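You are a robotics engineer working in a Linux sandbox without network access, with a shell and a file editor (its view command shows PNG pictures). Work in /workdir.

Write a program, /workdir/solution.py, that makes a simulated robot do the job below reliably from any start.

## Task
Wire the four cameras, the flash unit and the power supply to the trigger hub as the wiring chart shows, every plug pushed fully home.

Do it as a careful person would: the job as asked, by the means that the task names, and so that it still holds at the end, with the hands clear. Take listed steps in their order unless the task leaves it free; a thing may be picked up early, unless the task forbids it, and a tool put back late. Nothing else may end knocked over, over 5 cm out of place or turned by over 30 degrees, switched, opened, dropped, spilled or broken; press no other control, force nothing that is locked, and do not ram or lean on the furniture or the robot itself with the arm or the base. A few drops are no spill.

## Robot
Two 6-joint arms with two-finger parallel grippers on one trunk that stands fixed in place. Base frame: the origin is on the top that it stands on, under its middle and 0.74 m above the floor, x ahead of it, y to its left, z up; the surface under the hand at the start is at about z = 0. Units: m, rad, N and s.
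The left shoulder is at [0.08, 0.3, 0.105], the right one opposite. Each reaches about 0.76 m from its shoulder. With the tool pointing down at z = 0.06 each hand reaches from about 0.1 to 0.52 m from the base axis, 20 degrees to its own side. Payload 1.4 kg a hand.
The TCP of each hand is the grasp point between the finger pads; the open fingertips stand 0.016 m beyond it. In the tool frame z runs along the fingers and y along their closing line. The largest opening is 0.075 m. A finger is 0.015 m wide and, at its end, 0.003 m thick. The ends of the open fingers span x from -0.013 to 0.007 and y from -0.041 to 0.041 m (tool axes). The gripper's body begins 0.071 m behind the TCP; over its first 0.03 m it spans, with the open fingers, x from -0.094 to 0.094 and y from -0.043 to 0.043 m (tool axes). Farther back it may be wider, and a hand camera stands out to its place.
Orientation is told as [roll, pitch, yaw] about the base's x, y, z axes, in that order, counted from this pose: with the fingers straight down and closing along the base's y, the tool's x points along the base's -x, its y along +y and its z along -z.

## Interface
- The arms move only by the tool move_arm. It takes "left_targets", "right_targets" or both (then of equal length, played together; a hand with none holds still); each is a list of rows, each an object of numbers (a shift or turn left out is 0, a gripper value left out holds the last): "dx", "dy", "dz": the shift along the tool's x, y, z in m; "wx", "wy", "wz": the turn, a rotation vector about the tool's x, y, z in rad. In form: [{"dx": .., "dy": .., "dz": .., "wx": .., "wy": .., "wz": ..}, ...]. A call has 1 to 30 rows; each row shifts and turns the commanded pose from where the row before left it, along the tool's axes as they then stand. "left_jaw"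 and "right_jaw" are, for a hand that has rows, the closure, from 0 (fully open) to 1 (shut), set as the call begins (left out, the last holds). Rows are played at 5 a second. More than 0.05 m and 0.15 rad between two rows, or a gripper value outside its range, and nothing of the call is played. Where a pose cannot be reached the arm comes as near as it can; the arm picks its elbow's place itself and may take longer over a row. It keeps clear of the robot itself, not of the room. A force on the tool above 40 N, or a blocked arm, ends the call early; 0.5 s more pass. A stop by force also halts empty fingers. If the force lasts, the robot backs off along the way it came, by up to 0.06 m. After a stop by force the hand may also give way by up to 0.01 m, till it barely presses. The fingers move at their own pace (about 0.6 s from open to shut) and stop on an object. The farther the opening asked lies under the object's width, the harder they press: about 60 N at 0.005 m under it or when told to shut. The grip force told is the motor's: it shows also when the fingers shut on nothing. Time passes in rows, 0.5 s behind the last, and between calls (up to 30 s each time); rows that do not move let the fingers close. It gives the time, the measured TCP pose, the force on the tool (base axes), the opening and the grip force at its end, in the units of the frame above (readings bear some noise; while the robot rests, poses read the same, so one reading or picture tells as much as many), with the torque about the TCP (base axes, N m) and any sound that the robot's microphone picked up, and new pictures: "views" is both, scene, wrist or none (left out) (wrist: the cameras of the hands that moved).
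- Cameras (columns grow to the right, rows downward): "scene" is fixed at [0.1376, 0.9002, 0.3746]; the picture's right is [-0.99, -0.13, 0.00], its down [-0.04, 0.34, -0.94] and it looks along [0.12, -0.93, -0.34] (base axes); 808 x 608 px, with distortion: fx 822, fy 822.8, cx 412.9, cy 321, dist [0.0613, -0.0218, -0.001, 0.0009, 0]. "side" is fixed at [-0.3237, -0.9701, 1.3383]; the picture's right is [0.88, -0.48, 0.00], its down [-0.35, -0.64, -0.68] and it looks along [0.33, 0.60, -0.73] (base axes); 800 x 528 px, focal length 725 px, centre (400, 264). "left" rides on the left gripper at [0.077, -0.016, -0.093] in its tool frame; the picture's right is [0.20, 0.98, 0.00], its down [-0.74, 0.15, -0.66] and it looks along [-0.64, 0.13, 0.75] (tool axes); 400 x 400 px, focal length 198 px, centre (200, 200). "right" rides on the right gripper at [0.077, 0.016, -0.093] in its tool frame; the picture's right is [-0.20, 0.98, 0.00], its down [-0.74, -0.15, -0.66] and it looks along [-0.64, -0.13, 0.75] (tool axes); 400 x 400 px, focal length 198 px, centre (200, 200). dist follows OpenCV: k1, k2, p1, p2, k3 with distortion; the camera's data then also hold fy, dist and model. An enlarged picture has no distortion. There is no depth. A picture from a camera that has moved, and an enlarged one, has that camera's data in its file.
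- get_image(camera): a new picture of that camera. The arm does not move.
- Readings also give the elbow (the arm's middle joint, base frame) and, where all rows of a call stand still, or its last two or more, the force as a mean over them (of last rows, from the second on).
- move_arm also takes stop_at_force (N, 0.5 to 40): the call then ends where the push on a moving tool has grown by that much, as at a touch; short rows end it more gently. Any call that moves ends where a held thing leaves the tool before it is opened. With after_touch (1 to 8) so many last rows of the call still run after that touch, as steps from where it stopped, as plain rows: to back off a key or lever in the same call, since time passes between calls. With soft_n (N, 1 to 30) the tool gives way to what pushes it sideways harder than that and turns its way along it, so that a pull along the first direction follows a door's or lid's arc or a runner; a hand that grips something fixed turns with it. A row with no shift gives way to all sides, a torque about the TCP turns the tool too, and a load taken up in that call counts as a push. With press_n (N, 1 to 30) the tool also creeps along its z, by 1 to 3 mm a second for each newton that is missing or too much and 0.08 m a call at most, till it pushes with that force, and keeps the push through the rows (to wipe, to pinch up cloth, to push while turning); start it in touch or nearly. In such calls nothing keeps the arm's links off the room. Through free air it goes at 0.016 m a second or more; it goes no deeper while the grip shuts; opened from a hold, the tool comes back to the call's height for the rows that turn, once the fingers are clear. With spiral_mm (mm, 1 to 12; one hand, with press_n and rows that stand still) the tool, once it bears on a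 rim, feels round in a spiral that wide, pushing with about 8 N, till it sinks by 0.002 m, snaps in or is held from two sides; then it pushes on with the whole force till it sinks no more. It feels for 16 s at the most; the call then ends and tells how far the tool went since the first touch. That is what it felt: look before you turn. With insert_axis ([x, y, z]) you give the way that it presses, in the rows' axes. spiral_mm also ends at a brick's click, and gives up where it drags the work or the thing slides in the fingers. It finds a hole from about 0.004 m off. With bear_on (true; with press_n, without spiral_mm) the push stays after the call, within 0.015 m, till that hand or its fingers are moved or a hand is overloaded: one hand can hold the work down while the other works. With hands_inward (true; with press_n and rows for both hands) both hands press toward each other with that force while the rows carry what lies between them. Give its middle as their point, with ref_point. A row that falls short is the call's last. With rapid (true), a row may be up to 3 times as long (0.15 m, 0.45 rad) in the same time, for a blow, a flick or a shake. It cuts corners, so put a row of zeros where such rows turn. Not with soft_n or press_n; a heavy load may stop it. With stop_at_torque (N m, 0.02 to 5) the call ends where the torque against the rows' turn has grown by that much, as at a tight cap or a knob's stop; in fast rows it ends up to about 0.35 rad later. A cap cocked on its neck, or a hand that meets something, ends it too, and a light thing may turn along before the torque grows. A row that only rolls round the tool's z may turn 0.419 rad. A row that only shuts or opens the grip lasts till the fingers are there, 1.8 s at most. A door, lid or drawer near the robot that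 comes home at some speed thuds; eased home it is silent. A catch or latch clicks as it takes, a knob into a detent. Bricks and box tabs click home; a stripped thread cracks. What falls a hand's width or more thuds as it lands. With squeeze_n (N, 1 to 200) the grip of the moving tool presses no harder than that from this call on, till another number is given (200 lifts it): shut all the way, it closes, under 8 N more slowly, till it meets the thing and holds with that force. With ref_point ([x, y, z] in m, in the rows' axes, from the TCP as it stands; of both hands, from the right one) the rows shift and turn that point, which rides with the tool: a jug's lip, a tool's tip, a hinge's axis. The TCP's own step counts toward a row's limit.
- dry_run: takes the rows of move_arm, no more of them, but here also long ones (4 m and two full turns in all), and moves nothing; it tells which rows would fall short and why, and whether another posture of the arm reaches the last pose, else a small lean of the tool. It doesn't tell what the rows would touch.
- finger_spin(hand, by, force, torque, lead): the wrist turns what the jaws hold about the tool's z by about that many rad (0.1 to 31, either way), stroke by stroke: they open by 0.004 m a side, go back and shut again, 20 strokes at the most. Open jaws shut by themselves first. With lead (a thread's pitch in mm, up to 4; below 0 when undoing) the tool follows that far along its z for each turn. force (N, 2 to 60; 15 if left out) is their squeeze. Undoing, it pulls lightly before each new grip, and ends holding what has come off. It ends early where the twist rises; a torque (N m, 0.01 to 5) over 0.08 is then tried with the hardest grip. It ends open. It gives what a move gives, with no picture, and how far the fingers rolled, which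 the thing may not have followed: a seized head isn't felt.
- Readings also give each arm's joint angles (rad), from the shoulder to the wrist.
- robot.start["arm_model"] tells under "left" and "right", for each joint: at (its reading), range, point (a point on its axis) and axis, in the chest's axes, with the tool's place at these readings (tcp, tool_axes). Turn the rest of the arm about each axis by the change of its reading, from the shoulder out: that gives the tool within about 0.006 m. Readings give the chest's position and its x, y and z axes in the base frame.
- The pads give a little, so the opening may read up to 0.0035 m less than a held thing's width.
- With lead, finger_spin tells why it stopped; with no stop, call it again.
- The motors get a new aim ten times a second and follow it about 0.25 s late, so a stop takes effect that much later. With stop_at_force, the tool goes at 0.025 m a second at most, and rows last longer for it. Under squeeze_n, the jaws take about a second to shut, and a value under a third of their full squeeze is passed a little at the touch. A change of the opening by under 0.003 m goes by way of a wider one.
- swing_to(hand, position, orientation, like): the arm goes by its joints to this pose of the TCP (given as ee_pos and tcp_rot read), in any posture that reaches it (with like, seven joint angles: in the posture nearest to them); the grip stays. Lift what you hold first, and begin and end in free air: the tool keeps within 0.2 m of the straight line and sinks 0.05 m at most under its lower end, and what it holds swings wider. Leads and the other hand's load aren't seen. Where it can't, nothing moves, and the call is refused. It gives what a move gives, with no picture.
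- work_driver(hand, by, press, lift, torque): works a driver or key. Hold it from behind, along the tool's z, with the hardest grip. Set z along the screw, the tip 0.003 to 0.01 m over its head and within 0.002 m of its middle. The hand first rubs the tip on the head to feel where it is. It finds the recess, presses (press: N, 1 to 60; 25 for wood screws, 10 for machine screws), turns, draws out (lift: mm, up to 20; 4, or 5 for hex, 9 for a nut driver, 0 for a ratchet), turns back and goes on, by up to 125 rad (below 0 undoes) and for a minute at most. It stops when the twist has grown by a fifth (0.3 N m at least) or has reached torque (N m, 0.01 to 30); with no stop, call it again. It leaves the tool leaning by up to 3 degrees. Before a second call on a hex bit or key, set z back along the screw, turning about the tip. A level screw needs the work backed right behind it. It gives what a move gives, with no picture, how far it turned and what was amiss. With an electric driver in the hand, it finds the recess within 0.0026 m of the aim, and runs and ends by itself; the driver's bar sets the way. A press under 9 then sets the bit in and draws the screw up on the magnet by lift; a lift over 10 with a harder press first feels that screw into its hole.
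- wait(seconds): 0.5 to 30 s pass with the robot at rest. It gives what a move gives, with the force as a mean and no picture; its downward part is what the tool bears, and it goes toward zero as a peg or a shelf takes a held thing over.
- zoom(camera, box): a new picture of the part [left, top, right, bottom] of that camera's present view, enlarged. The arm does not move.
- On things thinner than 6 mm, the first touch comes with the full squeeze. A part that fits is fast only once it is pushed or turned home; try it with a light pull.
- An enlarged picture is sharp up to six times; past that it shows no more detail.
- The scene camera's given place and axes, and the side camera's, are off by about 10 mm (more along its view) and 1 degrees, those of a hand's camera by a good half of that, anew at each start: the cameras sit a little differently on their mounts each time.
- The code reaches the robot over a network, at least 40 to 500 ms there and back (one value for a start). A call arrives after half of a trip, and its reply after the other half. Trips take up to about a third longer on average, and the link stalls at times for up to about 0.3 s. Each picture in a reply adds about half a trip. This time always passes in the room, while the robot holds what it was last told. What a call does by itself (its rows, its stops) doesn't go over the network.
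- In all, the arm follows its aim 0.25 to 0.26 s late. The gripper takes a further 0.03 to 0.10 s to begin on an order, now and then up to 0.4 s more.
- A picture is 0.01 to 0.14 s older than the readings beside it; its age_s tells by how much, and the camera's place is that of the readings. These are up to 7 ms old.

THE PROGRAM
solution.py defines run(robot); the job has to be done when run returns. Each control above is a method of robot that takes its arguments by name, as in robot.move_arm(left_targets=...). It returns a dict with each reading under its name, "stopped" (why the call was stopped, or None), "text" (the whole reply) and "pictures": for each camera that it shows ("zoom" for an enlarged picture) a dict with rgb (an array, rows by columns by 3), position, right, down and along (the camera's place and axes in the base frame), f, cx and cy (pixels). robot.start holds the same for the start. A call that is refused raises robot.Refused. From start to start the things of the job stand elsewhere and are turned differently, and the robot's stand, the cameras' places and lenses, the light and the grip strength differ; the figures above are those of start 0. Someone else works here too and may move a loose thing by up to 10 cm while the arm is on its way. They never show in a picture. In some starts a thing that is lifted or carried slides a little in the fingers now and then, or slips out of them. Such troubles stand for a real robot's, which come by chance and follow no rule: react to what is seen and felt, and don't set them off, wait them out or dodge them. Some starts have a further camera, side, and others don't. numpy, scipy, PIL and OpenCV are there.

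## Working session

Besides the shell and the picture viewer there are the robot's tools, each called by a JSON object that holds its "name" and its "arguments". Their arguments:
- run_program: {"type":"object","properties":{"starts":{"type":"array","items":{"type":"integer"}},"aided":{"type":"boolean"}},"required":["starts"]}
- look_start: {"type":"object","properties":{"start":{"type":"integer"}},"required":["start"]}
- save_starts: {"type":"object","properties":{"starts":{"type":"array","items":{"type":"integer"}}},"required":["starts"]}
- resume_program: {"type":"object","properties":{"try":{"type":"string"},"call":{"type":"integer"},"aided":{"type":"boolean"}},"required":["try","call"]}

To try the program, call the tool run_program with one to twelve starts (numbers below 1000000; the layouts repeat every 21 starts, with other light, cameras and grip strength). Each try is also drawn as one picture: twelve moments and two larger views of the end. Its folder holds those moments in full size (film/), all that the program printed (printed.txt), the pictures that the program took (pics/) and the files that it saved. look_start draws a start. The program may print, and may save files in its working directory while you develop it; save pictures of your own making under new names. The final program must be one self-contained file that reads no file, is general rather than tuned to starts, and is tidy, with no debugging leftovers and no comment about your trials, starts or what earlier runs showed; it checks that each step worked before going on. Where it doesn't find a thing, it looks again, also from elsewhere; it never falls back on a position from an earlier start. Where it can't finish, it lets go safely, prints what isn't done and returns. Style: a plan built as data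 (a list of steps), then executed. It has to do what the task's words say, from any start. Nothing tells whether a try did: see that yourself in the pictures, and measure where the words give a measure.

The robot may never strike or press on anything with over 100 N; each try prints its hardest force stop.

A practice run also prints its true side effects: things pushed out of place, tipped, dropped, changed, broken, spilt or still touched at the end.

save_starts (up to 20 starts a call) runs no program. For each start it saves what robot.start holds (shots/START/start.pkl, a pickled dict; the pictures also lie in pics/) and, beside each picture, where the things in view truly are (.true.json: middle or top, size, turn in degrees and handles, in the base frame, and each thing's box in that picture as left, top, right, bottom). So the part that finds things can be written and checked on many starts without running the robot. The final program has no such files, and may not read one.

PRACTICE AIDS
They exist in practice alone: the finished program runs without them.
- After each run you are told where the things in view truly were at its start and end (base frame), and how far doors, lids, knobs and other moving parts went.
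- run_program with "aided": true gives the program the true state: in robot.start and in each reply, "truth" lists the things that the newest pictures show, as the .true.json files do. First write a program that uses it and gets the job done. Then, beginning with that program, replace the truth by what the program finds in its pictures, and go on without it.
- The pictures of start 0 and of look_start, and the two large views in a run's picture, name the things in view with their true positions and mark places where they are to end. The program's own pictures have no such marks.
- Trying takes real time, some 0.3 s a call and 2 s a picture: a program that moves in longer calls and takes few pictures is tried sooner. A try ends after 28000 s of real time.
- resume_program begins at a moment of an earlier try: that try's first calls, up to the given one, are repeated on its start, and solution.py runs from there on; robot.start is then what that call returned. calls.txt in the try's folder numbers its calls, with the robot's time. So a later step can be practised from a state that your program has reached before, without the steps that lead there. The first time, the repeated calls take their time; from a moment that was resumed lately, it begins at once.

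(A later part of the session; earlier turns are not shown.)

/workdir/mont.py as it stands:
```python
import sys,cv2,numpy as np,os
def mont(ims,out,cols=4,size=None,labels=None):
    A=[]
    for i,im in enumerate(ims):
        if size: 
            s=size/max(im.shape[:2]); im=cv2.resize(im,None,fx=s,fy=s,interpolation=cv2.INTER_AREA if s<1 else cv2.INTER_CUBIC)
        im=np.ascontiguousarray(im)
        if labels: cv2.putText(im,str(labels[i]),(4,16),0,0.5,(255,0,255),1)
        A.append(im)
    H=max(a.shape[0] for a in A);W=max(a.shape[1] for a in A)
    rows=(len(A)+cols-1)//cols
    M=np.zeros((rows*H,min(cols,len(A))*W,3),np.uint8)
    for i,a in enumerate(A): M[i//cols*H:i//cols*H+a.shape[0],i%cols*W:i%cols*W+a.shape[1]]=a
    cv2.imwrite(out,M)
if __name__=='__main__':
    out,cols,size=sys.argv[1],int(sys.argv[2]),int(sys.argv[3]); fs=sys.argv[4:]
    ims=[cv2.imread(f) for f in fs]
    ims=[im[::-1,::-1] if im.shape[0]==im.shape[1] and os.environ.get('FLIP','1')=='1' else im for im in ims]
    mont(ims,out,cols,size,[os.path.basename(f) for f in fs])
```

```bash
cd /workdir && cat src/g_work.py src/h_job.py
```

```text
# ---------------------------------------------------------------- handling a plug

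GRIP_BACK = 26 * MM  # how far behind the body's front the fingers' near corners take hold
TRAVEL_HEIGHT = 0.11
SEARCH = [(0, 0), (0, 0), (0, 1.6), (0, -1.6), (1.6, 0), (-1.6, 0), (1.7, 1.7), (-1.7, -1.7),
          (-1.7, 1.7), (1.7, -1.7), (0, 3.2), (0, -3.2), (3.2, 0), (-3.2, 0)]  # mm left and up


def grasp_frame(kind, pitch):
    """The tool's frame in the plug's. The fingers lean forward, to stay off the devices."""
    corner = (-GRIP_BACK, 0, -kind.height / 2 + 1.2 * MM)
    return tool_pose(corner, (0, pitch, 0)) @ frame(-FINGERTIP)


def above(pose, height):
    return shifted(pose, max(height - pose[2, 3], 0) * UP)


class Worker:
    """A hand that takes plugs from the table and pushes them home."""

    def __init__(self, hand):
        self.hand = hand
        self.kind = None
        self.held = None  # the held plug's frame in the tool's

    def look(self, point, half=42):
        return mask_fingers(self.hand.close_up(point, half), self.hand.opening)

    def find_below(self, plug):
        """The pose of a plug that should lie under the hand."""
        view = self.look(plug.middle, 50)
        middle = plug.middle[:2]
        near = [found for found in TableMap([view], middle - 0.045, middle + 0.045, 0.8 * MM, 0.007).plugs(plug.kind)
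                if np.linalg.norm(found.middle - plug.middle) < 0.015
                and abs(wrap(heading(found.pose) - heading(plug.pose))) < 0.5]
        if not near:
            keep('lost', view, plug.kind, plug.pose)  #DBG
            raise Trouble("the plug is no longer where it was seen")
        pose, fit = fit_plug([view], plug.kind, near[0].pose, (0.003, 0.003, 0.0015, 0.1, 0.04, 0.1))
        say('   hover', show(inverse(plug.pose) @ pose), 'z', round(pose[2, 3] * 1000, 1), round(fit, 2), round(near[0].score, 2)); keep('hover', view, plug.kind, pose)  #DBG
        return pose

    def take(self, plug, pitch):
        hand, kind = self.hand, plug.kind
        grasp = grasp_frame(kind, pitch)
        hover = shifted(plug.pose @ grasp, 0.03 * UP)
        hand.settle(above(hand.pose, TRAVEL_HEIGHT), above(hover, TRAVEL_HEIGHT), hover, opening=kind.width + 0.012)
        pose = self.find_below(plug)
        for _ in range(3):
            level = frame(pose[:3, 3], turn(heading(pose) * UP))
            hand.settle(level @ grasp, step=0.015, size=0.012)
            view = self.look(apply(pose, -BODY / 2 * AHEAD))
            pose, fit = fit_plug([view], kind, pose, (0.002, 0.002, 0.0015, 0.1, 0.04, 0.06))
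            off = inverse(pose @ grasp) @ hand.pose
            say('   down', show(inverse(pose) @ hand.pose @ inverse(grasp)), 'z', round(pose[2, 3] * 1000, 1), round(fit, 2), hand.force); keep('down', view, kind, pose)  #DBG
            if np.linalg.norm(off[:3, 3]) < 0.0022:
                break
        hand.grip(0)
        hand.grip(0)
        say('   closed', round(hand.opening * 1000, 1), hand.force)  #DBG
        if abs(hand.opening - kind.width + 1.2 * MM) > 1.2 * MM:
            raise Trouble("the fingers did not close on the plug alone")
        seen = inverse(grasp) @ inverse(hand.pose @ inverse(grasp)) @ pose
        self.kind, self.held = kind, inverse(grasp)
        self.held = self.held @ frame((inverse(self.held) @ seen)[:3, 3] * (1, 0, 1))
        self.measure_held()

    def measure_held(self, view=None):
        """Find out how the plug sits in the fingers."""
        if self.hand.opening < self.kind.width - 3 * MM:
            raise Trouble("the plug has slipped out")
        view = view or self.look(apply(self.hand.pose @ self.held, -BODY / 2 * AHEAD))
        pose, fit = fit_plug([view], self.kind, view.tool @ self.held, (0.002, 0.0004, 0.002, 0.015, 0.05, 0.01))
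        say('   held', show(inverse(view.tool @ self.held) @ pose), round(fit, 2)); keep('held', view, self.kind, pose)  #DBG
        self.held = inverse(view.tool) @ pose

    def tool_at(self, tip):
        """The tool's pose at which the held plug points straight at the row with its tip there."""
        return frame(tip - self.kind.tip * AHEAD) @ inverse(self.held)

    @property
    def tip(self):
        return apply(self.hand.pose @ self.held, self.kind.tip * AHEAD)

    def viewpoint(self, place):
        """Where to hold the tip so that a socket shows between the fingers."""
        eye = (inverse(self.held) @ self.hand.chain.mount)[:3, 3]
        sight = np.array([-0.010, 0, 0.015]) - eye
        gap = 0.012
        return place - (eye + sight * (self.kind.tip + gap - eye[0]) / sight[0] - self.kind.tip * AHEAD)

    def find_socket(self, socket):
        """The socket's place as seen past the held plug."""
        hand = self.hand
        hand.settle(self.tool_at(self.viewpoint(socket.place)), step=0.02)
        view = self.look(apply(hand.pose @ self.held, -0.004 * AHEAD), 36)
        self.measure_held(view)
        pitch = 0.1 * MM
        steps = np.arange(-130, 131) * pitch
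        points = grid(socket.place, np.outer(steps, UP), np.outer(steps, LEFT))
        likeness, shown = socket_likeness(view, points, socket.kind, pitch)
        best = peak(likeness * np.exp(-np.sum((points - socket.place) ** 2, axis=2) / 0.007 ** 2))
        say('   socket', (points[best] - socket.place) * 1000, round(float(likeness[best]), 2), round(float(shown[best]), 2)); keep('socket', view, socket, points[best])  #DBG
        return points[best] if likeness[best] > 0.25 else socket.place

    def line_up(self, tip):
        for _ in range(3):
            self.hand.settle(self.tool_at(tip), step=0.01, size=0.014)
            say('   line up', (self.tip - tip) * 1000)  #DBG
            if np.linalg.norm((self.tip - tip)[1:]) < 0.5 * MM:
                break

    def push(self, place):
        """Push the plug at this place of the face. Tells whether it snapped home."""
        hand = self.hand
        self.line_up(place - 0.004 * AHEAD)
        newton = hand.lean(AHEAD, apply(self.held, self.kind.tip * AHEAD))
        touching = hand.angles_at(self.tool_at(place))
        hand.snapped = False
        hand.play([(hand.aim + touching) / 2, touching] + hand.rocking(touching + 2.5 * newton, 0.018))
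        say('   touch', (self.tip - place) * 1000, hand.force, hand.snapped)  #DBG
        for force in (9, 14, 17, 20):
            hand.ramp(touching + force * newton)
            say('     F', force, (self.tip - place) * 1000, hand.force, hand.snapped)  #DBG
            if hand.snapped:
                break
        if hand.snapped:
            hand.ramp(hand.aim + 2 * newton)
        hand.ramp(hand.angles + 2 * newton)
        say('     unloaded', (self.tip - place) * 1000, hand.force, hand.snapped)  #DBG
        if hand.snapped:
            hand.ramp(hand.angles - 3 * newton)
            say('     pulled', (self.tip - place) * 1000, hand.force)  #DBG
            hand.ramp(hand.angles)
        return hand.snapped

    def plug_in(self, socket):
        hand = self.hand
        front = self.tool_at(socket.place - 0.035 * AHEAD)
        lifted = max(front[2, 3] + 0.025, hand.pose[2, 3])
        hand.move(above(hand.pose, lifted), above(front, lifted), front, step=0.025)
        self.measure_held()
        for number, (left, up) in enumerate(SEARCH):
            if number in (0, 1, 6, 10):
                place = self.find_socket(socket)
            say('  try', number, left, up)  #DBG
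            if self.push(place + (0, left * MM, up * MM)):
                return
            hand.move(self.tool_at(place - 0.008 * AHEAD), step=0.005)
        raise Trouble(f"the plug did not go into {socket.name}")

    def let_go(self):
        hand = self.hand
        hand.grip(hand.opening + 0.012)
        self.kind = self.held = None
        back = -unit(hand.pose[:3, 2])
        hand.move(shifted(hand.pose, 0.03 * back), above(shifted(hand.pose, 0.05 * back), TRAVEL_HEIGHT), step=0.02)


# ---------------------------------------------------------------- the job

# Poses of the left hand in the base frame; the right hand's are their mirror images.
ROW_LOOKS = [((0.33, 0.34, 0.13), (0, -0.25, -0.35)), ((0.31, 0.26, 0.09), (0, -0.45, 0.25)),
             ((0.30, 0.20, 0.20), (0, -0.40, -0.45)), ((0.33, 0.14, 0.09), (0.2, -0.45, 0)),
             ((0.30, 0.06, 0.13), (-0.2, -0.3, 0.5)), ((0.32, 0.0, 0.09), (0, -0.45, -0.5))]
TABLE_LOOKS = [((0.28, 0.03, 0.135), (0, 0, -1.4)), ((0.28, 0.15, 0.15), (0, 0, -1.4)),
               ((0.28, 0.28, 0.15), (0, 0, -1.4)), ((0.28, 0.41, 0.15), (0, 0, -1.3))]
PARKED = ((0.30, 0.38, 0.15), (0, 0, -0.3))
FINGER_BOX = (100, 80, 300, 280)
TABLE_AREA = ((-0.34, -0.58), (0.09, 0.58))


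def station(hand, look, shift=0):
    position, angles = look
    mirror = np.array([1, hand.side, 1])
    return hand.chain.world @ tool_pose((np.array(position) + shift) * mirror, np.array(angles) * mirror * hand.side)


@dataclass(frozen=True)
class Wire:
    """A connection that the chart asks for."""
    name: str
    left: Socket
    right: Socket

    @property
    def kind(self):
        return self.left.kind

    def course(self):
        """Points on which its cable will hang, seen from above."""
        half = (self.left.y - self.right.y) / 2
        straight = max(CABLE_LENGTH - np.pi * half, 0) / 2 + BODY + RELIEF
        turns = np.linspace(0, np.pi, 30)
        bow = np.c_[-straight - half * np.sin(turns), self.right.y + half + half * np.cos(turns)]
        legs = [(x, socket.y) for x in np.linspace(-straight, 0, 12) for socket in (self.left, self.right)]
        return np.r_[bow, legs]


def wire(name, *sockets):
    return Wire(name, *sorted(sockets, key=lambda socket: -socket.y))


def pairings(items):
    """Every way to split an even number of items into pairs."""
    if not items:
        yield []
    for k in range(1, len(items)):
        for rest in pairings(items[1:k] + items[k + 1:]):
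            yield [(items[0], items[k]), *rest]


def moved_by(plug, earlier):
    return np.linalg.norm(plug.middle - earlier.middle) + 0.02 * abs(wrap(heading(plug.pose) - heading(earlier.pose)))


class Job:
    def __init__(self, robot):
        self.hands = [Hand(robot, name) for name in ("left", "right")]
        self.gripper = {}  # for each hand, a full view in which its open gripper is marked
        self.wires, self.filled = [], set()
        self.table, self.leads = None, []

    # ------------------------------------------------------------ looking

    def park(self, hand):
        hand.move(above(hand.pose, TRAVEL_HEIGHT), station(hand, PARKED), opening=FULL_OPENING)

    def survey(self):
        """Calibrate the hands, find the sockets and read the chart."""
        views, close, tips, table = [], [], {}, []
        for hand in self.hands:
            full, zoomed = [], []
            hand.move(station(hand, ((0.33, 0.3, 0.14), (0, 0, 0))), opening=FULL_OPENING)
            for look in ROW_LOOKS + TABLE_LOOKS:
                hand.settle(station(hand, look))
                full.append(hand.view())
                zoomed.append(hand.view(FINGER_BOX))
            self.park(hand)
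            full[0].free = (~ndimage.binary_dilation(gripper_silhouette(full), iterations=3)).astype(np.float32)
            self.gripper[hand] = full[0]
            tips[hand.chain] = fingertip_rays(zoomed)
            close += zoomed[:len(ROW_LOOKS)]
            table += full[len(ROW_LOOKS):]
            views += [mask_gripper(view, full[0]) for view in full + zoomed[:len(ROW_LOOKS)]]
        find_row(Calibration(views, tips), close)
        for view in self.gripper.values():
            mask_fingers(view, FULL_OPENING)
        sockets = camera_sockets(views)
        self.wires = [wire("the power supply", SUPPLY, HUB_POWER), wire("the flash unit", FLASH, HUB_FLASH)]
        self.wires += [wire(f"the {colour} camera", sockets[colour], port)
                       for colour, port in zip(chart_order(views), HUB_PORTS)]
        self.read_table(table)

    def scan(self):
        views = []
        for hand in self.hands:
            looks = [station(hand, look) for look in TABLE_LOOKS]
            if abs(hand.pose[1, 3]) > 0.25:
                looks.reverse()
            for look in looks:
                hand.play(hand.plan([above(hand.pose, TRAVEL_HEIGHT), look]), FULL_OPENING)
                views.append(mask_gripper(hand.view(), self.gripper[hand]))
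            self.park(hand)
        self.read_table(views)

    def read_table(self, views):
        """Find the loose plugs, and which two belong to one lead."""
        self.table, leads = TableMap(views, *TABLE_AREA), []
        for kind in KINDS:
            loose = sum(socket.kind is kind and socket not in self.filled for socket in SOCKETS)
            plugs = self.table.plugs(kind)[:loose]
            if len(plugs) < loose:
                keep('table', views, self.table, plugs)  #DBG
                raise Trouble(f"a {kind.name} plug is not to be seen")
            leads += self.pair_up(plugs)
        self.leads = leads
        keep('table', views, self.table, [p for l in leads for p in l]); say('leads', [[(p.kind.name[0], *np.round(p.middle[:2] * 1000).astype(int).tolist(), round(np.degrees(heading(p.pose))), round(p.score, 2)) for p in l] for l in leads])  #DBG

    def pair_up(self, plugs):
        if len(plugs) <= 2:
            return [sorted(plugs, key=lambda plug: -plug.middle[1])] if plugs else []
        costs = np.array([self.table.follow(plug, plugs) for plug in plugs])
        costs = np.minimum((costs + costs.T) / 2, 25)
        earlier = [lead for lead in self.leads if len(lead) == 2 and lead[0].kind is plugs[0].kind]

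        def cost(i, j):
            if j == len(plugs):
                return 0
            a, b = plugs[i], plugs[j]
            if not self.leads:
                beside = inverse(a.pose) @ b.pose
                return costs[i, j] + min(np.hypot(beside[0, 3], abs(beside[1, 3]) - 0.068) / 0.004, 8)
            return costs[i, j] + min([8] + [(min(moved_by(a, c), 0.03) + min(moved_by(b, d), 0.03)) / 0.0075
                                            for lead in earlier for c, d in (lead, lead[::-1])])

        ranked = sorted(pairings(list(range(len(plugs) + len(plugs) % 2))), key=lambda pairs: sum(cost(*pair) for pair in pairs))
        say('  pairing', [round(sum(cost(*pair) for pair in pairs), 1) for pairs in ranked[:3]])  #DBG
        return [sorted([plugs[i] for i in pair if i < len(plugs)], key=lambda plug: -plug.middle[1]) for pair in ranked[0]]

    # ------------------------------------------------------------ choosing

    def best_order(self, wires):
        """The wires with a lead for each, so ordered that few loose plugs come to lie under a cable."""
        leads = [lead for lead in self.leads if len(lead) == 2]
        covers = np.array([[sum(np.exp(-np.min(np.sum((wire.course() - plug.middle[:2]) ** 2, axis=1)) / 0.03 ** 2)
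                                for plug in lead) for lead in leads] for wire in wires])
        drag = np.array([[((wire.left.y + wire.right.y - lead[0].middle[1] - lead[1].middle[1]) / 0.4) ** 2
                          if lead[0].kind is wire.kind else np.inf for lead in leads] for wire in wires])
        orders = np.array(list(itertools.permutations(range(len(wires)))))
        earlier, later = np.triu_indices(len(wires), 1)
        options = []
        for choice in orders[np.isfinite(drag[np.arange(len(wires)), orders].sum(axis=1))]:
            costs = covers[orders[:, earlier], choice[orders[:, later]]].sum(axis=1)
            options.append((costs.min() + drag[np.arange(len(wires)), choice].sum(), orders[costs.argmin()], choice))
        cost, order, choice = min(options, key=lambda option: option[0])
        say('order', round(cost, 2), [(wires[i].name, round(leads[choice[i]][0].middle[1] * 1000)) for i in order])  #DBG
        return [(wires[i], leads[choice[i]]) for i in order]

    def way_to_take(self, plug, socket):
        """A hand and a pitch of its fingers with which the plug can be brought to the socket."""
        middle = apply(inverse(self.hands[0].chain.world), (plug.middle + socket.place) / 2)
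        for pitch, hand in itertools.product((-0.5, -0.42), sorted(self.hands, key=lambda hand: -hand.side * middle[1])):
            grasp = grasp_frame(plug.kind, pitch)
            goals = [above(plug.pose @ grasp, TRAVEL_HEIGHT), plug.pose @ grasp, frame(socket.place) @ grasp]
            if hand.can_reach(goals):
                return hand, pitch
        raise Trouble("no hand can take the plug as it lies")

    # ------------------------------------------------------------ doing

    def place(self, plug, socket):
        hand, pitch = self.way_to_take(plug, socket)
        say('PLACE', plug.kind.name, plug.middle * 1000, '->', socket.name, hand.name, pitch)  #DBG
        worker = Worker(hand)
        try:
            worker.take(plug, pitch)
            worker.plug_in(socket)
            self.filled.add(socket)
        finally:
            worker.let_go()
            if hand is self.hands[1]:
                self.park(hand)

    def connect(self, wire, lead):
        outward = (wire.left.y - lead[0].middle[1], lead[1].middle[1] - wire.right.y)
        first = int(np.argmin([abs(way - 0.06) + max(-way, 0) for way in outward]))
        sockets = (wire.left, wire.right)
        self.place(lead[first], sockets[first])
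        self.scan()
        self.place(next(lead[0] for lead in self.leads if len(lead) == 1), sockets[1 - first])
        self.scan()


def run(robot):
    job = Job(robot)
    job.survey()
    wires = list(job.wires)
    while wires:
        wire, lead = job.best_order(wires)[0]
        job.connect(wire, lead)
        wires.remove(wire)
```

```bash
cd /workdir && cat src/d_row.py src/e_table.py src/f_plug.py
```

```text
# ---------------------------------------------------------------- the row of devices

@dataclass(frozen=True)
class Kind:
    """The measures of a kind of plug and its socket."""
    name: str
    width: float
    height: float
    tip: float
    hole: tuple


BODY, RELIEF = 28 * MM, 9 * MM
DATA = Kind("data", 17 * MM, 11 * MM, 9 * MM, (13.0 * MM, 5.5 * MM))
POWER = Kind("power", 12 * MM, 12 * MM, 9 * MM, (6.3 * MM,))
SYNC = Kind("sync", 12 * MM, 12 * MM, 14 * MM, (4.3 * MM,))
KINDS = (DATA, POWER, SYNC)


@dataclass(frozen=True)
class Socket:
    name: str
    kind: Kind
    y: float

    @property
    def place(self):
        return self.y * LEFT + SOCKET_HEIGHT * UP


SOCKET_HEIGHT = 0.050
SUPPLY, FLASH = Socket("the supply's OUT", POWER, 0.3), Socket("the flash's SYNC", SYNC, -0.3)
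HUB_POWER, HUB_FLASH = Socket("POWER", POWER, 0.1), Socket("FLASH", SYNC, -0.1)
HUB_PORTS = [Socket(f"CAM {i + 1}", DATA, 0.06 - 0.04 * i) for i in range(4)]
CAMERAS = [Socket(f"camera {i + 1} from the left", DATA, y)
           for i, y in enumerate((0.228, 0.165, -0.165, -0.228))]
SOCKETS = [SUPPLY, FLASH, HUB_POWER, HUB_FLASH, *HUB_PORTS, *CAMERAS]
HUES = {"red": (0, 14), "yellow": (48, 10), "green": (125, 35), "blue": (220, 30)}  # middle, width
CHART_DEPTH = 0.13


def outline_kernels(kind, pitch):
    """The direction in which it gets brighter round a socket's hole, across and down."""
    steps = np.arange(-int(0.009 / pitch), int(0.009 / pitch) + 1) * pitch
    across, down = np.meshgrid(steps, steps)
    if kind is DATA:
        outside = np.maximum(abs(across) - kind.hole[0] / 2, abs(down) - kind.hole[1] / 2)
    else:
        outside = np.hypot(across, down) - kind.hole[0] / 2
    down, across = np.gradient(np.tanh(outside / (0.35 * MM)))
    across *= 2 if kind is DATA else 1
    total = np.hypot(across, down).sum()
    return (across / total).astype(np.float32), (down / total).astype(np.float32)


def socket_likeness(view, points, kind, pitch):
    """How like a socket each of a grid of points looks, and how much of its outline shows."""
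    colours, seen = view.unwarp(points)
    seen = ndimage.binary_erosion(seen, iterations=3, border_value=1)
    light = cv2.GaussianBlur(np.log(colours.max(axis=2) + 15), (0, 0), 0.25 * MM / pitch)
    down, across = np.gradient(light, pitch / MM)
    scale = (seen / (np.hypot(across, down) + 0.15)).astype(np.float32)
    kernels = outline_kernels(kind, pitch)
    likeness = sum(cv2.filter2D(slope * scale, -1, kernel)
                   for slope, kernel in zip((across, down), kernels))
    return likeness, cv2.filter2D(seen.astype(np.float32), -1, np.hypot(*kernels))


def front_plane(points):
    """A frame on the upright plane on which most low features lie, its x pointing away."""
    points = points[(points[:, 2] > 0.015) & (points[:, 2] < 0.065) & (points[:, 0] > 0.3)]
    edges, slopes = np.arange(0.3, 0.62, 0.0005), np.arange(-0.3, 0.3, 0.002)
    votes = [np.histogram(points[:, 0] - slope * points[:, 1], edges)[0] for slope in slopes]
    i, j = peak(ndimage.gaussian_filter1d(np.array(votes, float), 2))
    near = np.abs(points[:, 0] - slopes[i] * points[:, 1] - edges[j]) < 0.002
    if near.sum() < 15:
        raise Trouble("the devices' front faces were not found")
    slope, distance = np.polyfit(points[near, 1], points[near, 0], 1)
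    return frame(distance * AHEAD, turn(-np.arctan(slope) * UP))


def row_on_plane(views, plane):
    """The row's frame: where on the plane the pattern of the twelve sockets fits best."""
    pitch = 0.5 * MM
    ys, zs = np.arange(-0.48, 0.48, pitch), np.arange(0.025, 0.07, pitch)
    points = apply(plane, grid(0, np.outer(zs, UP), np.outer(ys, LEFT)))
    best = {kind: ndimage.maximum_filter(
        np.max([socket_likeness(view, points, kind, pitch)[0] for view in views], axis=0), 9)
        for kind in KINDS}
    score = sum(np.roll(best[socket.kind], -round(socket.y / pitch), axis=1) for socket in SOCKETS)
    i, j = peak(ndimage.gaussian_filter(score, 3))
    return plane @ frame(ys[j] * LEFT + (zs[i] - SOCKET_HEIGHT) * UP)


def socket_sightings(views, row):
    """Each clear sight of a socket: the view's number, the socket and the ray in camera axes."""
    pitch, sightings = 0.2 * MM, []
    steps = np.arange(-80, 81) * pitch
    near = np.hypot(*np.meshgrid(steps, steps)) < 0.007
    for (number, view), socket in itertools.product(enumerate(views), SOCKETS):
        sight = socket.place - apply(inverse(row), view.eye)
        if np.linalg.norm(sight) / view.focal > 0.9 * MM or unit(sight)[0] < 0.5:
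            continue
        points = apply(row, grid(socket.place, np.outer(steps, UP), np.outer(steps, LEFT)))
        likeness, shown = socket_likeness(view, points, socket.kind, pitch)
        best = peak(likeness * near)
        if likeness[best] > 0.4 and shown[best] > 0.95:
            sightings.append((number, socket, view.directions(view.project(points[best]))))
    return sightings


def find_row(calibration, close_views):
    """Calibrate, find the row of sockets, and make its frame the one of all poses."""
    calibration.fit((0.04, 0.02, 0.01, 0.005, 0.003, 0.002, 0.002))
    row = row_on_plane(close_views, front_plane(calibration.points()))
    for _ in range(2):
        sightings = socket_sightings(calibration.views, row)
        if len({socket for _, socket, _ in sightings}) < 6:
            raise Trouble("too few sockets were seen")
        numbers, sockets, rays = map(np.array, zip(*sightings))
        places = np.array([socket.place for socket in sockets])

        def moved(change):
            return row @ nudge([*change[:4], 0, change[4]])

        def misfit(poses, change):
            seen = (poses[numbers, :3, :3] @ rays[..., None])[..., 0]
            miss = np.cross(unit(apply(moved(change), places) - poses[numbers, :3, 3]), seen) / 0.0015
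            return (miss / (1 + np.sum(miss ** 2, axis=1, keepdims=True) / 9) ** 0.25).ravel()

        row = moved(calibration.fit((0.002, 0.002), np.zeros(5), misfit))
    for chain in calibration.tips:
        chain.world = inverse(row)
    for view in calibration.views:
        view.locate()


def colour_masks(colours):
    """For each of the cameras' colours, where a picture has it."""
    hue, saturation, value = cv2.split(cv2.cvtColor(colours, cv2.COLOR_RGB2HSV))
    strong = (saturation > 0.45) & (value > 50)
    return {name: strong & (np.abs((hue - middle + 180) % 360 - 180) < width)
            for name, (middle, width) in HUES.items()}


def camera_sockets(views):
    """The cameras' sockets, by the colour of the face round each."""
    counts = np.zeros((len(CAMERAS), len(HUES)))
    around = np.linspace(-0.015, 0.015, 15)
    for (i, socket), view in itertools.product(enumerate(CAMERAS), views):
        if unit(socket.place - view.eye)[0] > 0.5:
            colours, seen = view.unwarp(grid(socket.place, np.outer(around, UP), np.outer(around, LEFT)))
            counts[i] += [np.sum(mask & seen) for mask in colour_masks(colours).values()]
    if sorted(counts.argmax(axis=1)) != list(range(len(HUES))):
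        raise Trouble("the cameras' colours could not be told apart")
    return {list(HUES)[best]: socket for best, socket in zip(counts.argmax(axis=1), CAMERAS)}


def chart_order(views):
    """The cameras' colours as the chart lists them against CAM 1 to CAM 4, from the top down."""
    zs, ys = np.arange(0.09, 0.34, 0.002), np.arange(-0.25, 0.25, 0.002)
    points = grid(CHART_DEPTH * AHEAD, np.outer(zs, UP), np.outer(ys, LEFT))
    above = dict.fromkeys(itertools.permutations(HUES, 2), 0)
    for view in views:
        if view.eye[2] < 0.1:
            continue
        colours, seen = view.unwarp(points)
        heights = {name: np.median(np.nonzero(mask & seen)[0])
                   for name, mask in colour_masks(colours).items() if np.sum(mask & seen) > 50}
        for upper, lower in itertools.permutations(heights, 2):
            above[upper, lower] += np.sign(heights[upper] - heights[lower])
    order = max(itertools.permutations(HUES),
                key=lambda order: sum(above[pair] for pair in itertools.combinations(order, 2)))
    if min(above[pair] for pair in zip(order, order[1:])) <= 0:
        raise Trouble("the chart could not be read")
    return order


# ---------------------------------------------------------------- the leads on the table

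ROW_ENDS = (-0.331, 0.336)  # the y between which the devices stand
CABLE_LENGTH = 0.34


@dataclass
class Plug:
    """A loose plug. Its frame lies in the middle of its body's front, with x along the tip."""
    kind: Kind
    pose: np.ndarray
    score: float

    @property
    def middle(self):
        return apply(self.pose, -BODY / 2 * AHEAD)

    @property
    def tail(self):
        return apply(self.pose, -(BODY + RELIEF) * AHEAD)


def ramp_up(values, low, high):
    return np.clip((values - low) / (high - low), 0, 1)


def lead_colours(colours, seen):
    """For each kind, how much each pixel has its lead's colour rather than the table's."""
    red, green, blue = np.moveaxis(np.log(colours + 8), -1, 0)
    warmth, redness = red - blue, red - green
    wood = seen & (warmth > 0.3) & (warmth < 1.4) & (redness > 0.05) & (redness < 0.5)
    if wood.sum() < 200:
        return {kind: np.zeros_like(red) for kind in KINDS}
    warmth, light = warmth / np.median(warmth[wood]), red - np.median(red[wood])
    return {DATA: ramp_up(warmth, 0.88, 0.5) * ramp_up(light, -0.15, -0.35),
            SYNC: ramp_up(warmth, 0.65, 0.35) * ramp_up(light, -0.35, -0.2),
            POWER: ramp_up(redness - np.median(redness[wood]), 0.12, 0.28)}


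def behind_devices(points, eye):
    """Whether the devices hide these points of the table from an eye in front of them."""
    part = eye[0] / np.minimum(eye[0] - points[..., 0], -1e-6)
    crossing = eye[1] + part * (points[..., 1] - eye[1])
    low, high = np.minimum(crossing, points[..., 1]), np.maximum(crossing, points[..., 1])
    return (points[..., 0] > -0.001) & (high > ROW_ENDS[0]) & (low < ROW_ENDS[1])


def plug_template(kind, angle, pitch):
    """Weights whose sum over a picture is near 1 on a plug that points this way, else less."""
    steps = np.arange(-int(0.034 / pitch), int(0.034 / pitch) + 1) * pitch
    y, x = np.meshgrid(steps, steps)
    along = (x * np.cos(angle) + y * np.sin(angle)) / MM
    aside = np.abs(y * np.cos(angle) - x * np.sin(angle)) / MM
    half, tip = kind.width / 2 / MM, kind.tip / MM
    zones = ((0.15, (np.abs(along) < 13) & (aside < 3)),
             (0.55, (np.abs(along) < 13) & (aside > 3) & (aside < half - 0.5)),
             (0.3, (along > -32) & (along < -16) & (aside < 1.8)),
             (-0.5, (np.abs(along) < 13) & (aside > half + 2.5) & (aside < half + 6)),
             (-0.4, (along > -28) & (along < -18) & (aside > 5.5) & (aside < 9)),
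             (-0.2, (along > 16 + tip) & (along < 24 + tip) & (aside < 4)))
    return sum(weight * zone / zone.sum() for weight, zone in zones).astype(np.float32)


class TableMap:
    """Where the leads' colours lie on the table, put together from views."""

    def __init__(self, views, low, high, pitch=1.25 * MM, height=0.005):
        self.low, self.pitch = np.array(low), pitch
        xs, ys = (np.arange(a, b, pitch) for a, b in zip(low, high))
        self.points = grid(height * UP, np.outer(xs, AHEAD), np.outer(ys, LEFT))
        total = np.full(self.points.shape[:2], 1e-9)
        sums = {kind: np.zeros_like(total) for kind in KINDS}
        for view in views:
            colours, seen = view.unwarp(self.points)
            seen &= ~behind_devices(self.points, view.eye)
            sight = view.eye - self.points
            weight = seen * (view.focal / 200 * 0.2 * sight[..., 2] ** 2 / np.sum(sight ** 2, -1) ** 1.5) ** 6
            total += weight
            for kind, share in lead_colours(colours, seen).items():
                sums[kind] += weight * share
        self.seen = total > 1e-5
        self.colour = {kind: (self.seen * sums[kind] / total).astype(np.float32) for kind in KINDS}

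    def at(self, image, points):
        cells = (points[..., :2] - self.low) / self.pitch
        return ndimage.map_coordinates(image, np.moveaxis(cells, -1, 0), order=1)

    def plugs(self, kind, least=0.55):
        """Everything that looks like a plug of this kind, the best first."""
        angles = np.linspace(-np.pi, np.pi, 72, endpoint=False)
        templates = np.array([plug_template(kind, angle, self.pitch) for angle in angles])
        size = templates.shape[1]
        filled = ndimage.uniform_filter(self.colour[kind], round(0.006 / self.pitch)) > 0.75
        windows = sliding_window_view(np.pad(self.colour[kind], size // 2), (size, size))[filled]
        scores = windows.reshape(-1, size ** 2) @ templates.reshape(-1, size ** 2).T
        points, best, found = self.points[filled], scores.max(axis=1), []
        while best.max(initial=0) > least:
            i = best.argmax()
            middle = frame([*points[i, :2], kind.height / 2], turn(angles[scores[i].argmax()] * UP))
            found.append(Plug(kind, middle @ frame(BODY / 2 * AHEAD), float(best[i])))
            local = np.abs(apply(inverse(middle), points))
            best[(local[:, 0] < 0.026) & (local[:, 1] < 0.011)] = 0
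        return found

    def follow(self, plug, others):
        """Follow a plug's cable. Gives the cost of reaching each of the other plugs along it."""
        step, bends = 0.005, np.array([0, -0.1, 0.1, -0.22, 0.22, -0.38, 0.38])
        cable = ndimage.maximum_filter(cv2.GaussianBlur(self.colour[plug.kind], (0, 0), 0.6), 2)
        cable = np.where(self.seen, np.minimum(cable / 0.7, 1), 0.6)
        places = plug.tail[:2] + np.outer([-0.002, 0, 0.002], plug.pose[:2, 1])
        angles, costs = np.full(3, heading(plug.pose) + np.pi), np.zeros(3)
        arrivals = np.full(len(others), np.inf)
        for length in np.arange(step, CABLE_LENGTH + 0.05, step):
            angles = (angles[:, None] + bends).ravel()
            places = np.repeat(places, len(bends), 0) + step * np.c_[np.cos(angles), np.sin(angles)]
            costs = (costs[:, None] + 4 * bends ** 2).ravel() + 1 - self.at(cable, places)
            order = np.argsort(costs)
            cells = np.round(np.c_[places / 0.002, angles / 0.2]).astype(int)[order] @ (1, 1000, 10 ** 6)
            keep = order[np.sort(np.unique(cells, return_index=True)[1])[:300]]
            places, angles, costs = places[keep], angles[keep], costs[keep]
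            for k, other in enumerate(others):
                ending = (np.sum((places - other.tail[:2]) ** 2, axis=1) / 0.005 ** 2
                          + wrap(angles - heading(other.pose)) ** 2 / 0.4 ** 2)
                arrivals[k] = min(arrivals[k], (costs + ending).min() + ((length - CABLE_LENGTH) / 0.015) ** 2)
        return arrivals


# ---------------------------------------------------------------- a plug seen from close by

def plug_parts(kind):
    """Points whose hulls are a plug's body, strain relief, tip and the start of its cable."""
    def rings(*rings):
        turns = np.linspace(0, 2 * np.pi, 16, endpoint=False)
        return np.array([(x, r * np.cos(a), r * np.sin(a)) for x, r in rings for a in turns])

    rounding, signs = 2 * MM, np.array(list(itertools.product((-1, 1), repeat=3)))
    ball = rounding * unit(np.array(list(itertools.product((-1.0, 0.0, 1.0), repeat=3))))
    corners = signs * (np.array([BODY, kind.width, kind.height]) / 2 - rounding) - BODY / 2 * AHEAD
    tail = -BODY - RELIEF
    if kind is DATA:
        tip = signs * (kind.tip / 2, 6 * MM, 2.25 * MM) + kind.tip / 2 * AHEAD
    else:
        radius = (kind.hole[0] - 0.8 * MM) / 2
        tip = rings((0, radius), (kind.tip - radius, radius), (kind.tip, radius / 2))
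    return ((corners[:, None] + ball).reshape(-1, 3), rings((-BODY, 3.7 * MM), (tail, 2.6 * MM)), tip,
            rings((tail, 2.5 * MM), (tail - 0.02, 6 * MM)))


def plug_outline(view, kind, pose):
    """Points on the outline of a plug's body and relief, with the outward normals in the picture."""
    hulls = []
    for part in plug_parts(kind):
        pixels = view.project(apply(pose, part))
        order = cv2.convexHull(pixels.astype(np.float32), returnPoints=False)[:, 0]
        edges = np.roll(pixels[order], -1, axis=0) - pixels[order]
        hulls.append((part[order], pixels[order], edges, unit(edges)[:, ::-1] * (1, -1)))
    points, normals = [], []
    for (corners, _, edges, outward), covers, count in ((hulls[0], (1, 3), 120), (hulls[1], (0, 3), 40)):
        ends = np.r_[0, np.cumsum(np.linalg.norm(edges, axis=1))]
        where = np.interp((np.arange(count) + 0.5) / count * ends[-1], ends, np.arange(len(ends)))
        edge = where.astype(int)
        on_edge = corners[edge] + (where - edge)[:, None] * (np.roll(corners, -1, axis=0) - corners)[edge]
        pixels = view.project(apply(pose, on_edge))
        shown = np.all([np.sum((pixels[:, None] - hulls[k][1]) * hulls[k][3], axis=2).max(axis=1) > 1
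                        for k in covers], axis=0)
        points.append(on_edge[shown])
        normals.append(outward[edge][shown])
    return np.concatenate(points), np.concatenate(normals)


def fit_plug(views, kind, guess, spread, widths=(2.0, 1.4, 1.0, 0.7, 0.5, 0.35, 0.25, 0.25)):
    """Move a plug's outline onto the edges in the views. Gives its pose and how well that fits.

    spread tells how far the guess may be off, along and about the plug's own axes.
    """
    images = [cv2.GaussianBlur(np.log(view.rgb.astype(np.float32) + 15), (0, 0), 1.0) for view in views]
    change, offsets = np.zeros(6), np.linspace(-2.5, 2.5, 41)
    for width in np.repeat(widths, 2):
        pose, rows, targets, weights, fits = guess @ nudge(change), [], [], [], []
        for view, image in zip(views, images):
            points, normals = plug_outline(view, kind, pose)
            pixels = view.project(apply(pose, points))
            scale = view.focal * MM / np.linalg.norm(pose[:3, 3] - view.eye)
            lines = (pixels[:, None] + normals[:, None] * (offsets * width * scale)[:, None]).astype(np.float32)
            free = cv2.remap(view.free, lines, None, cv2.INTER_LINEAR) > 0.99
            profile = cv2.remap(image, lines, None, cv2.INTER_LINEAR, borderMode=cv2.BORDER_REPLICATE)
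            slope = np.linalg.norm(np.gradient(profile, offsets * width, axis=1), axis=2)
            edge = free * slope ** 2 / (slope ** 2 + 0.6 ** 2)
            pull = edge ** 2 * np.exp(-offsets ** 2 / 2)
            moves = [view.project(apply(guess @ nudge(change + 1e-5 * axis), points)) - pixels
                     for axis in np.eye(6)]
            rows.append(np.sum(np.array(moves) * normals, axis=2).T / 1e-5 / scale)
            targets.append(pull @ offsets * width / (pull.sum(axis=1) + 1e-9))
            weights.append(free[:, 20] * pull.max(axis=1) / (pull.max(axis=1) + 0.1) / (0.5 + width) ** 2)
            fits.append(edge[free[:, 20], 16:25].max(axis=1))
        rows, targets, weights, fits = map(np.concatenate, (rows, targets, weights, fits))
        prior = 1 / np.square(spread)
        change = change + np.linalg.solve(rows.T * weights @ rows + np.diag(prior),
                                          rows.T @ (weights * targets) - prior * change)
    return guess @ nudge(change), float(fits.mean()) if len(fits) > 10 else 0.0
```

```bash
cd /workdir && cat xdev.py dev.py x5.py; cat runs/022_start0/dbg.txt; ls runs/022_start0; cat runs/022_start0/calls.txt | tail -30 | cut -c1-200
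```

```text
import pickle,time,traceback,zlib
_f=open('dbg.txt','w'); _k=open('keep.pkl','wb'); _t0=time.time()
np.set_printoptions(precision=1,suppress=True,linewidth=200)
def say(*a): print(*a,file=_f,flush=True)
def show(P): return f'{P[:3,3]*1000} {np.degrees(turn_vector(P))}'
def _plain(o):
    if isinstance(o,View): return dict(T='View',rgb=o.rgb,focal=o.focal,centre=o.centre,angles=o.angles,tool=o.tool,pose=o.pose,eye=o.eye,free=np.packbits(o.free>0.99),chain=dict(o.chain.__dict__))
    if isinstance(o,Kind): return dict(T='Kind',name=o.name)
    if isinstance(o,Socket): return dict(T='Socket',name=o.name)
    if isinstance(o,Plug): return dict(T='Plug',kind=o.kind.name,pose=o.pose,score=o.score)
    if isinstance(o,TableMap): return None
    if isinstance(o,(list,tuple)): return [_plain(x) for x in o]
    return o
_n=[0]
def keep(tag,*a):
    pickle.dump((tag,_plain(a)),_k); _k.flush(); say(f'      [{_n[0]} {tag} t={time.time()-_t0:.0f}]') if tag in('table','lost') else None; _n[0]+=1
_run=run
def run(robot):
    try: _run(robot)
    except Exception: say(traceback.format_exc())
    say('END',round(time.time()-_t0),'cpu',round(time.process_time()))
import pickle,glob,json,time,sys,copy,os
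for _f in sorted(glob.glob('/workdir/src/[a-y]_*.py')): exec(compile(open(_f).read(),_f,'exec'))
np.set_printoptions(precision=2,suppress=True,linewidth=200)
from mont import mont
def load_survey(run):
    log=pickle.load(open(f'runs/{run}/log.pkl','rb')); st=log[0][1]
    ch={h:Chain(st,h) for h in('left','right')}; out={}
    for e in log[1:]:
        h=e[0].lstrip('f') if e[0][0]=='f' else e[0]; o=e[3]; c=ch[h]
        q=c.solve(tool_pose(o[h+'_ee_pos'],o[h+'_tcp_rot']),np.array(o[h+'_joint angles'])[c.moving])
        qc=c.solve(frame(e[1],e[2]),q); q=q-np.array([2.5,0.3,0,0.6,1.7,1.6])*MM*np.clip((qc-q)/0.004,-1,1)
        out.setdefault(e[0],[]).append([View(p,c,q) for p in [o['pictures'][h]]+e[4]])
    return st,ch,out
def truth_plugs(s):
    T={}
    for f in glob.glob(f'shots/{s%21}/pics/*.true.json'):
        for t in json.load(open(f))['things']:
            if 'plug' in t['name']: T[tuple(t['centre'])]=t
    return list(T.values())
RUNS=['011_start0','011_start3','010_start5','011_start6','011_start9','011_start11']
def old_views(run):
    st,ch,S=load_survey(run); views=[];tips={};close=[]
    for h in ch:
        full=[v[0] for v in S[h]]; z=[v[1] for v in S[h][:6]]
        f=copy.copy(z[0]); f.rgb=np.zeros_like(f.rgb); f.rgb[40:]=S['f'+h][0][1].rgb[:-40]
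        full[0].free=(~ndimage.binary_dilation(gripper_silhouette(full),iterations=3)).astype(np.float32)
        for vs in S[h]:
            for v in vs: mask_gripper(v,full[0])
        views+=full+z; close+=z; tips[ch[h]]=fingertip_rays(z+[f])
    return st,ch,S,views,tips,close
def overlay(v,kind,pose,k=1.25,txt=''):
    im=cv2.resize((v.rgb[...,::-1]*(0.75+0.25*v.free[...,None])).astype(np.uint8),None,fx=k,fy=k,interpolation=cv2.INTER_CUBIC)
    if pose is not None:
        P,N=plug_outline(v,kind,pose)
        for p in v.project(apply(pose,P)): cv2.circle(im,tuple(((p+.5)*k*16-8).astype(int)),10,(0,255,0),-1,cv2.LINE_AA,4)
        cv2.circle(im,tuple(((v.project(apply(pose,kind.tip*AHEAD))+.5)*k).astype(int)),2,(255,0,255),-1)
    im=np.ascontiguousarray(im[::-1,::-1]); cv2.putText(im,txt,(4,14),0,.45,(0,255,255)); return im
def say(*a): print(*a)
def keep(*a): pass
def show(P): return f'{P[:3,3]*1000} {np.degrees(turn_vector(P))}'
def _back(o):
    K={k.name:k for k in KINDS}
    if isinstance(o,list): return [_back(x) for x in o]
    if not isinstance(o,dict): return o
    if o['T']=='View':
        v=View.__new__(View); v.__dict__.update(o); v.free=np.unpackbits(o['free']).reshape(400,400).astype(np.float32); v.chain=Chain.__new__(Chain); v.chain.__dict__.update(o['chain']); return v
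    if o['T']=='Kind': return K[o['name']]
    if o['T']=='Socket': return next(s for s in SOCKETS if s.name==o['name'])
    if o['T']=='Plug': return Plug(K[o['kind']],o['pose'],o['score'])
def kept(run):
    f=open(glob.glob(f'runs/{run}*/keep.pkl')[0],'rb'); out=[]
    while 1:
        try: t,a=pickle.load(f); out.append((t,*_back(a)))
        except EOFError: return out
def run(robot):
    np.set_printoptions(precision=1); rng=np.random.default_rng(0)
    for name,y in(('right',-0.2),('left',0.0)):
        A=Hand(robot,name); G=tool_pose([0.33,y,0.085],[0,-0.5,0]); A.move(G); q=A.aim.copy(); J=A.chain.forward(q)[1][:3]
        L=[]
        for s in(1,-1,1,-1):
            A.play([q+s*0.04*ROCKING*k for k in(.5,1,1,.8,.6,.4,.2,.1,0)]); L.append((A.angles-q)*s*np.sign(ROCKING)*1000)
        say(name,'deadband',np.mean(L,0),'mid',(L[0]-L[1]+L[2]-L[3])/4*np.sign(ROCKING))
        for amp,n,rep in((14,10,1),(20,10,1),(28,10,1),(28,20,1),(20,20,1),(16,10,2),(22,10,2)):
            E=[]
            for t in range(5):
                way=[q+rng.choice([-1,1],6)*0.03]*2+[q]
                for i in range(n): way+=[q+ROCKING*amp*MM*(1-i/(n+2))*(-1)**i]*rep
                A.play(way+[q]); E.append((A.angles-q)*1000)
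            E=np.array(E); say(amp,n,rep,'mean',E.mean(0),'sd',E.std(0),'tip sd',np.round((E@J.T).std(0),2).tolist())
        A.move(tool_pose([0.33,0.35*A.side,0.12],[0,0,0]))
  pairing [np.float64(19.9), np.float64(59.5), np.float64(73.2)]
      [0 table t=89]
leads [[('d', -90, -165, 15, 0.98), ('d', -70, -230, 15, 0.97)], [('d', -45, -5, -25, 0.98), ('d', -76, -65, -25, 0.93)], [('d', -105, 79, -30, 0.96), ('d', -140, 21, -30, 0.96)], [('d', -149, 194, -25, 0.92), ('d', -183, 134, -35, 0.91)], [('p', -104, 379, 20, 0.99), ('p', -79, 315, 20, 0.98)], [('s', -83, -316, 5, 0.87), ('s', -75, -383, 5, 0.96)]]
order 3.03 [('the blue camera', -165), ('the yellow camera', -5), ('the green camera', 79), ('the flash unit', -316), ('the red camera', 194), ('the power supply', 379)]
PLACE data [ -70.  -230.     5.5] -> camera 4 from the left right -0.5
   hover [1.8 1.3 1.6] [-1.2 -2.9 -0. ] z 7.1 0.47 1.0
   down [-1.   0.1  0.6] [0.8 0.2 0.7] z 5.5 0.73 [ 0.6  0.3 -0.7]
   closed 15.9 [-0.2  0.1 -0.3]
   held [-0.3 -0.2  0.2] [-0.1  0.4  0. ] 0.8
   held [-0.2 -0.1  0.3] [-0.1 -0.4  0. ] 0.79
   held [-0.2 -0.1  0.1] [-0.  -0.2  0. ] 0.87
   socket [0.  0.2 0.2] 0.69 1.0
  try 0 0 0
   line up [0.1 0.2 0.5]
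   line up [-0.5 -0.  -1.2]
   line up [1.2 1.1 0.1]
   touch [ 2.9 -0.2  2.6] [-3.1 -0.5 -0.9] False
     F 9 [ 4.9 -1.5  3.8] [-7.6 -0.7  0.7] False
     F 14 [ 5.8 -2.   4.7] [-14.4  -1.2  -1. ] False
Traceback (most recent call last):
  File "solution.py", line 1253, in run
    try: _run(robot)
         ~~~~^^^^^^^
  File "solution.py", line 1233, in run
    job.connect(wire, lead)
    ~~~~~~~~~~~^^^^^^^^^^^^
  File "solution.py", line 1221, in connect
    self.place(lead[first], sockets[first])
    ~~~~~~~~~~^^^^^^^^^^^^^^^^^^^^^^^^^^^^^
  File "solution.py", line 1210, in place
    worker.plug_in(socket)
    ~~~~~~~~~~~~~~^^^^^^^^
  File "solution.py", line 1019, in plug_in
    if self.push(place + (0, left * MM, up * MM)):
       ~~~~~~~~~^^^^^^^^^^^^^^^^^^^^^^^^^^^^^^^^^
  File "solution.py", line 995, in push
    hand.ramp(touching + force * newton)
    ~~~~~~~~~^^^^^^^^^^^^^^^^^^^^^^^^^^^
  File "solution.py", line 311, in ramp
    self.play(list(np.linspace(self.aim, aim, count + 1)[1:]) + [aim] * hold)
    ~~~~~~~~~^^^^^^^^^^^^^^^^^^^^^^^^^^^^^^^^^^^^^^^^^^^^^^^^^^^^^^^^^^^^^^^^
  File "solution.py", line 287, in play
    raise Trouble(f"the {self.name} arm stopped: {reply['stopped'] or 'out of reach'}")
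<run_path>.Trouble: the right arm stopped: stopped in row 4 (right hand): the arm was blocked; the commanded pose is now the measured one

END 141 cpu 29
calls.txt
dbg.txt
film
film.png
keep.pkl
pics
printed.txt
solution.py
57 79.5 s zoom
58 83.1 s move_arm
59 83.1 s get_image
60 83.2 s zoom
61 86.9 s move_arm
62 86.9 s get_image
63 87.0 s zoom
64 89.8 s move_arm
65 113.9 s dry_run
66 118.5 s move_arm
67 118.7 s zoom
68 122.1 s move_arm
69 122.2 s zoom
70 123.7 s move_arm
71 124.9 s move_arm
72 124.9 s zoom
73 127.1 s move_arm
74 127.2 s zoom
75 130.6 s move_arm
76 130.7 s zoom
77 134.0 s move_arm
78 137.0 s move_arm
79 140.0 s move_arm
80 143.2 s move_arm
81 144.8 s move_arm
82 146.3 s move_arm
83 148.2 s move_arm
84 149.6 s move_arm
85 151.0 s move_arm
86 153.0 s move_arm
```

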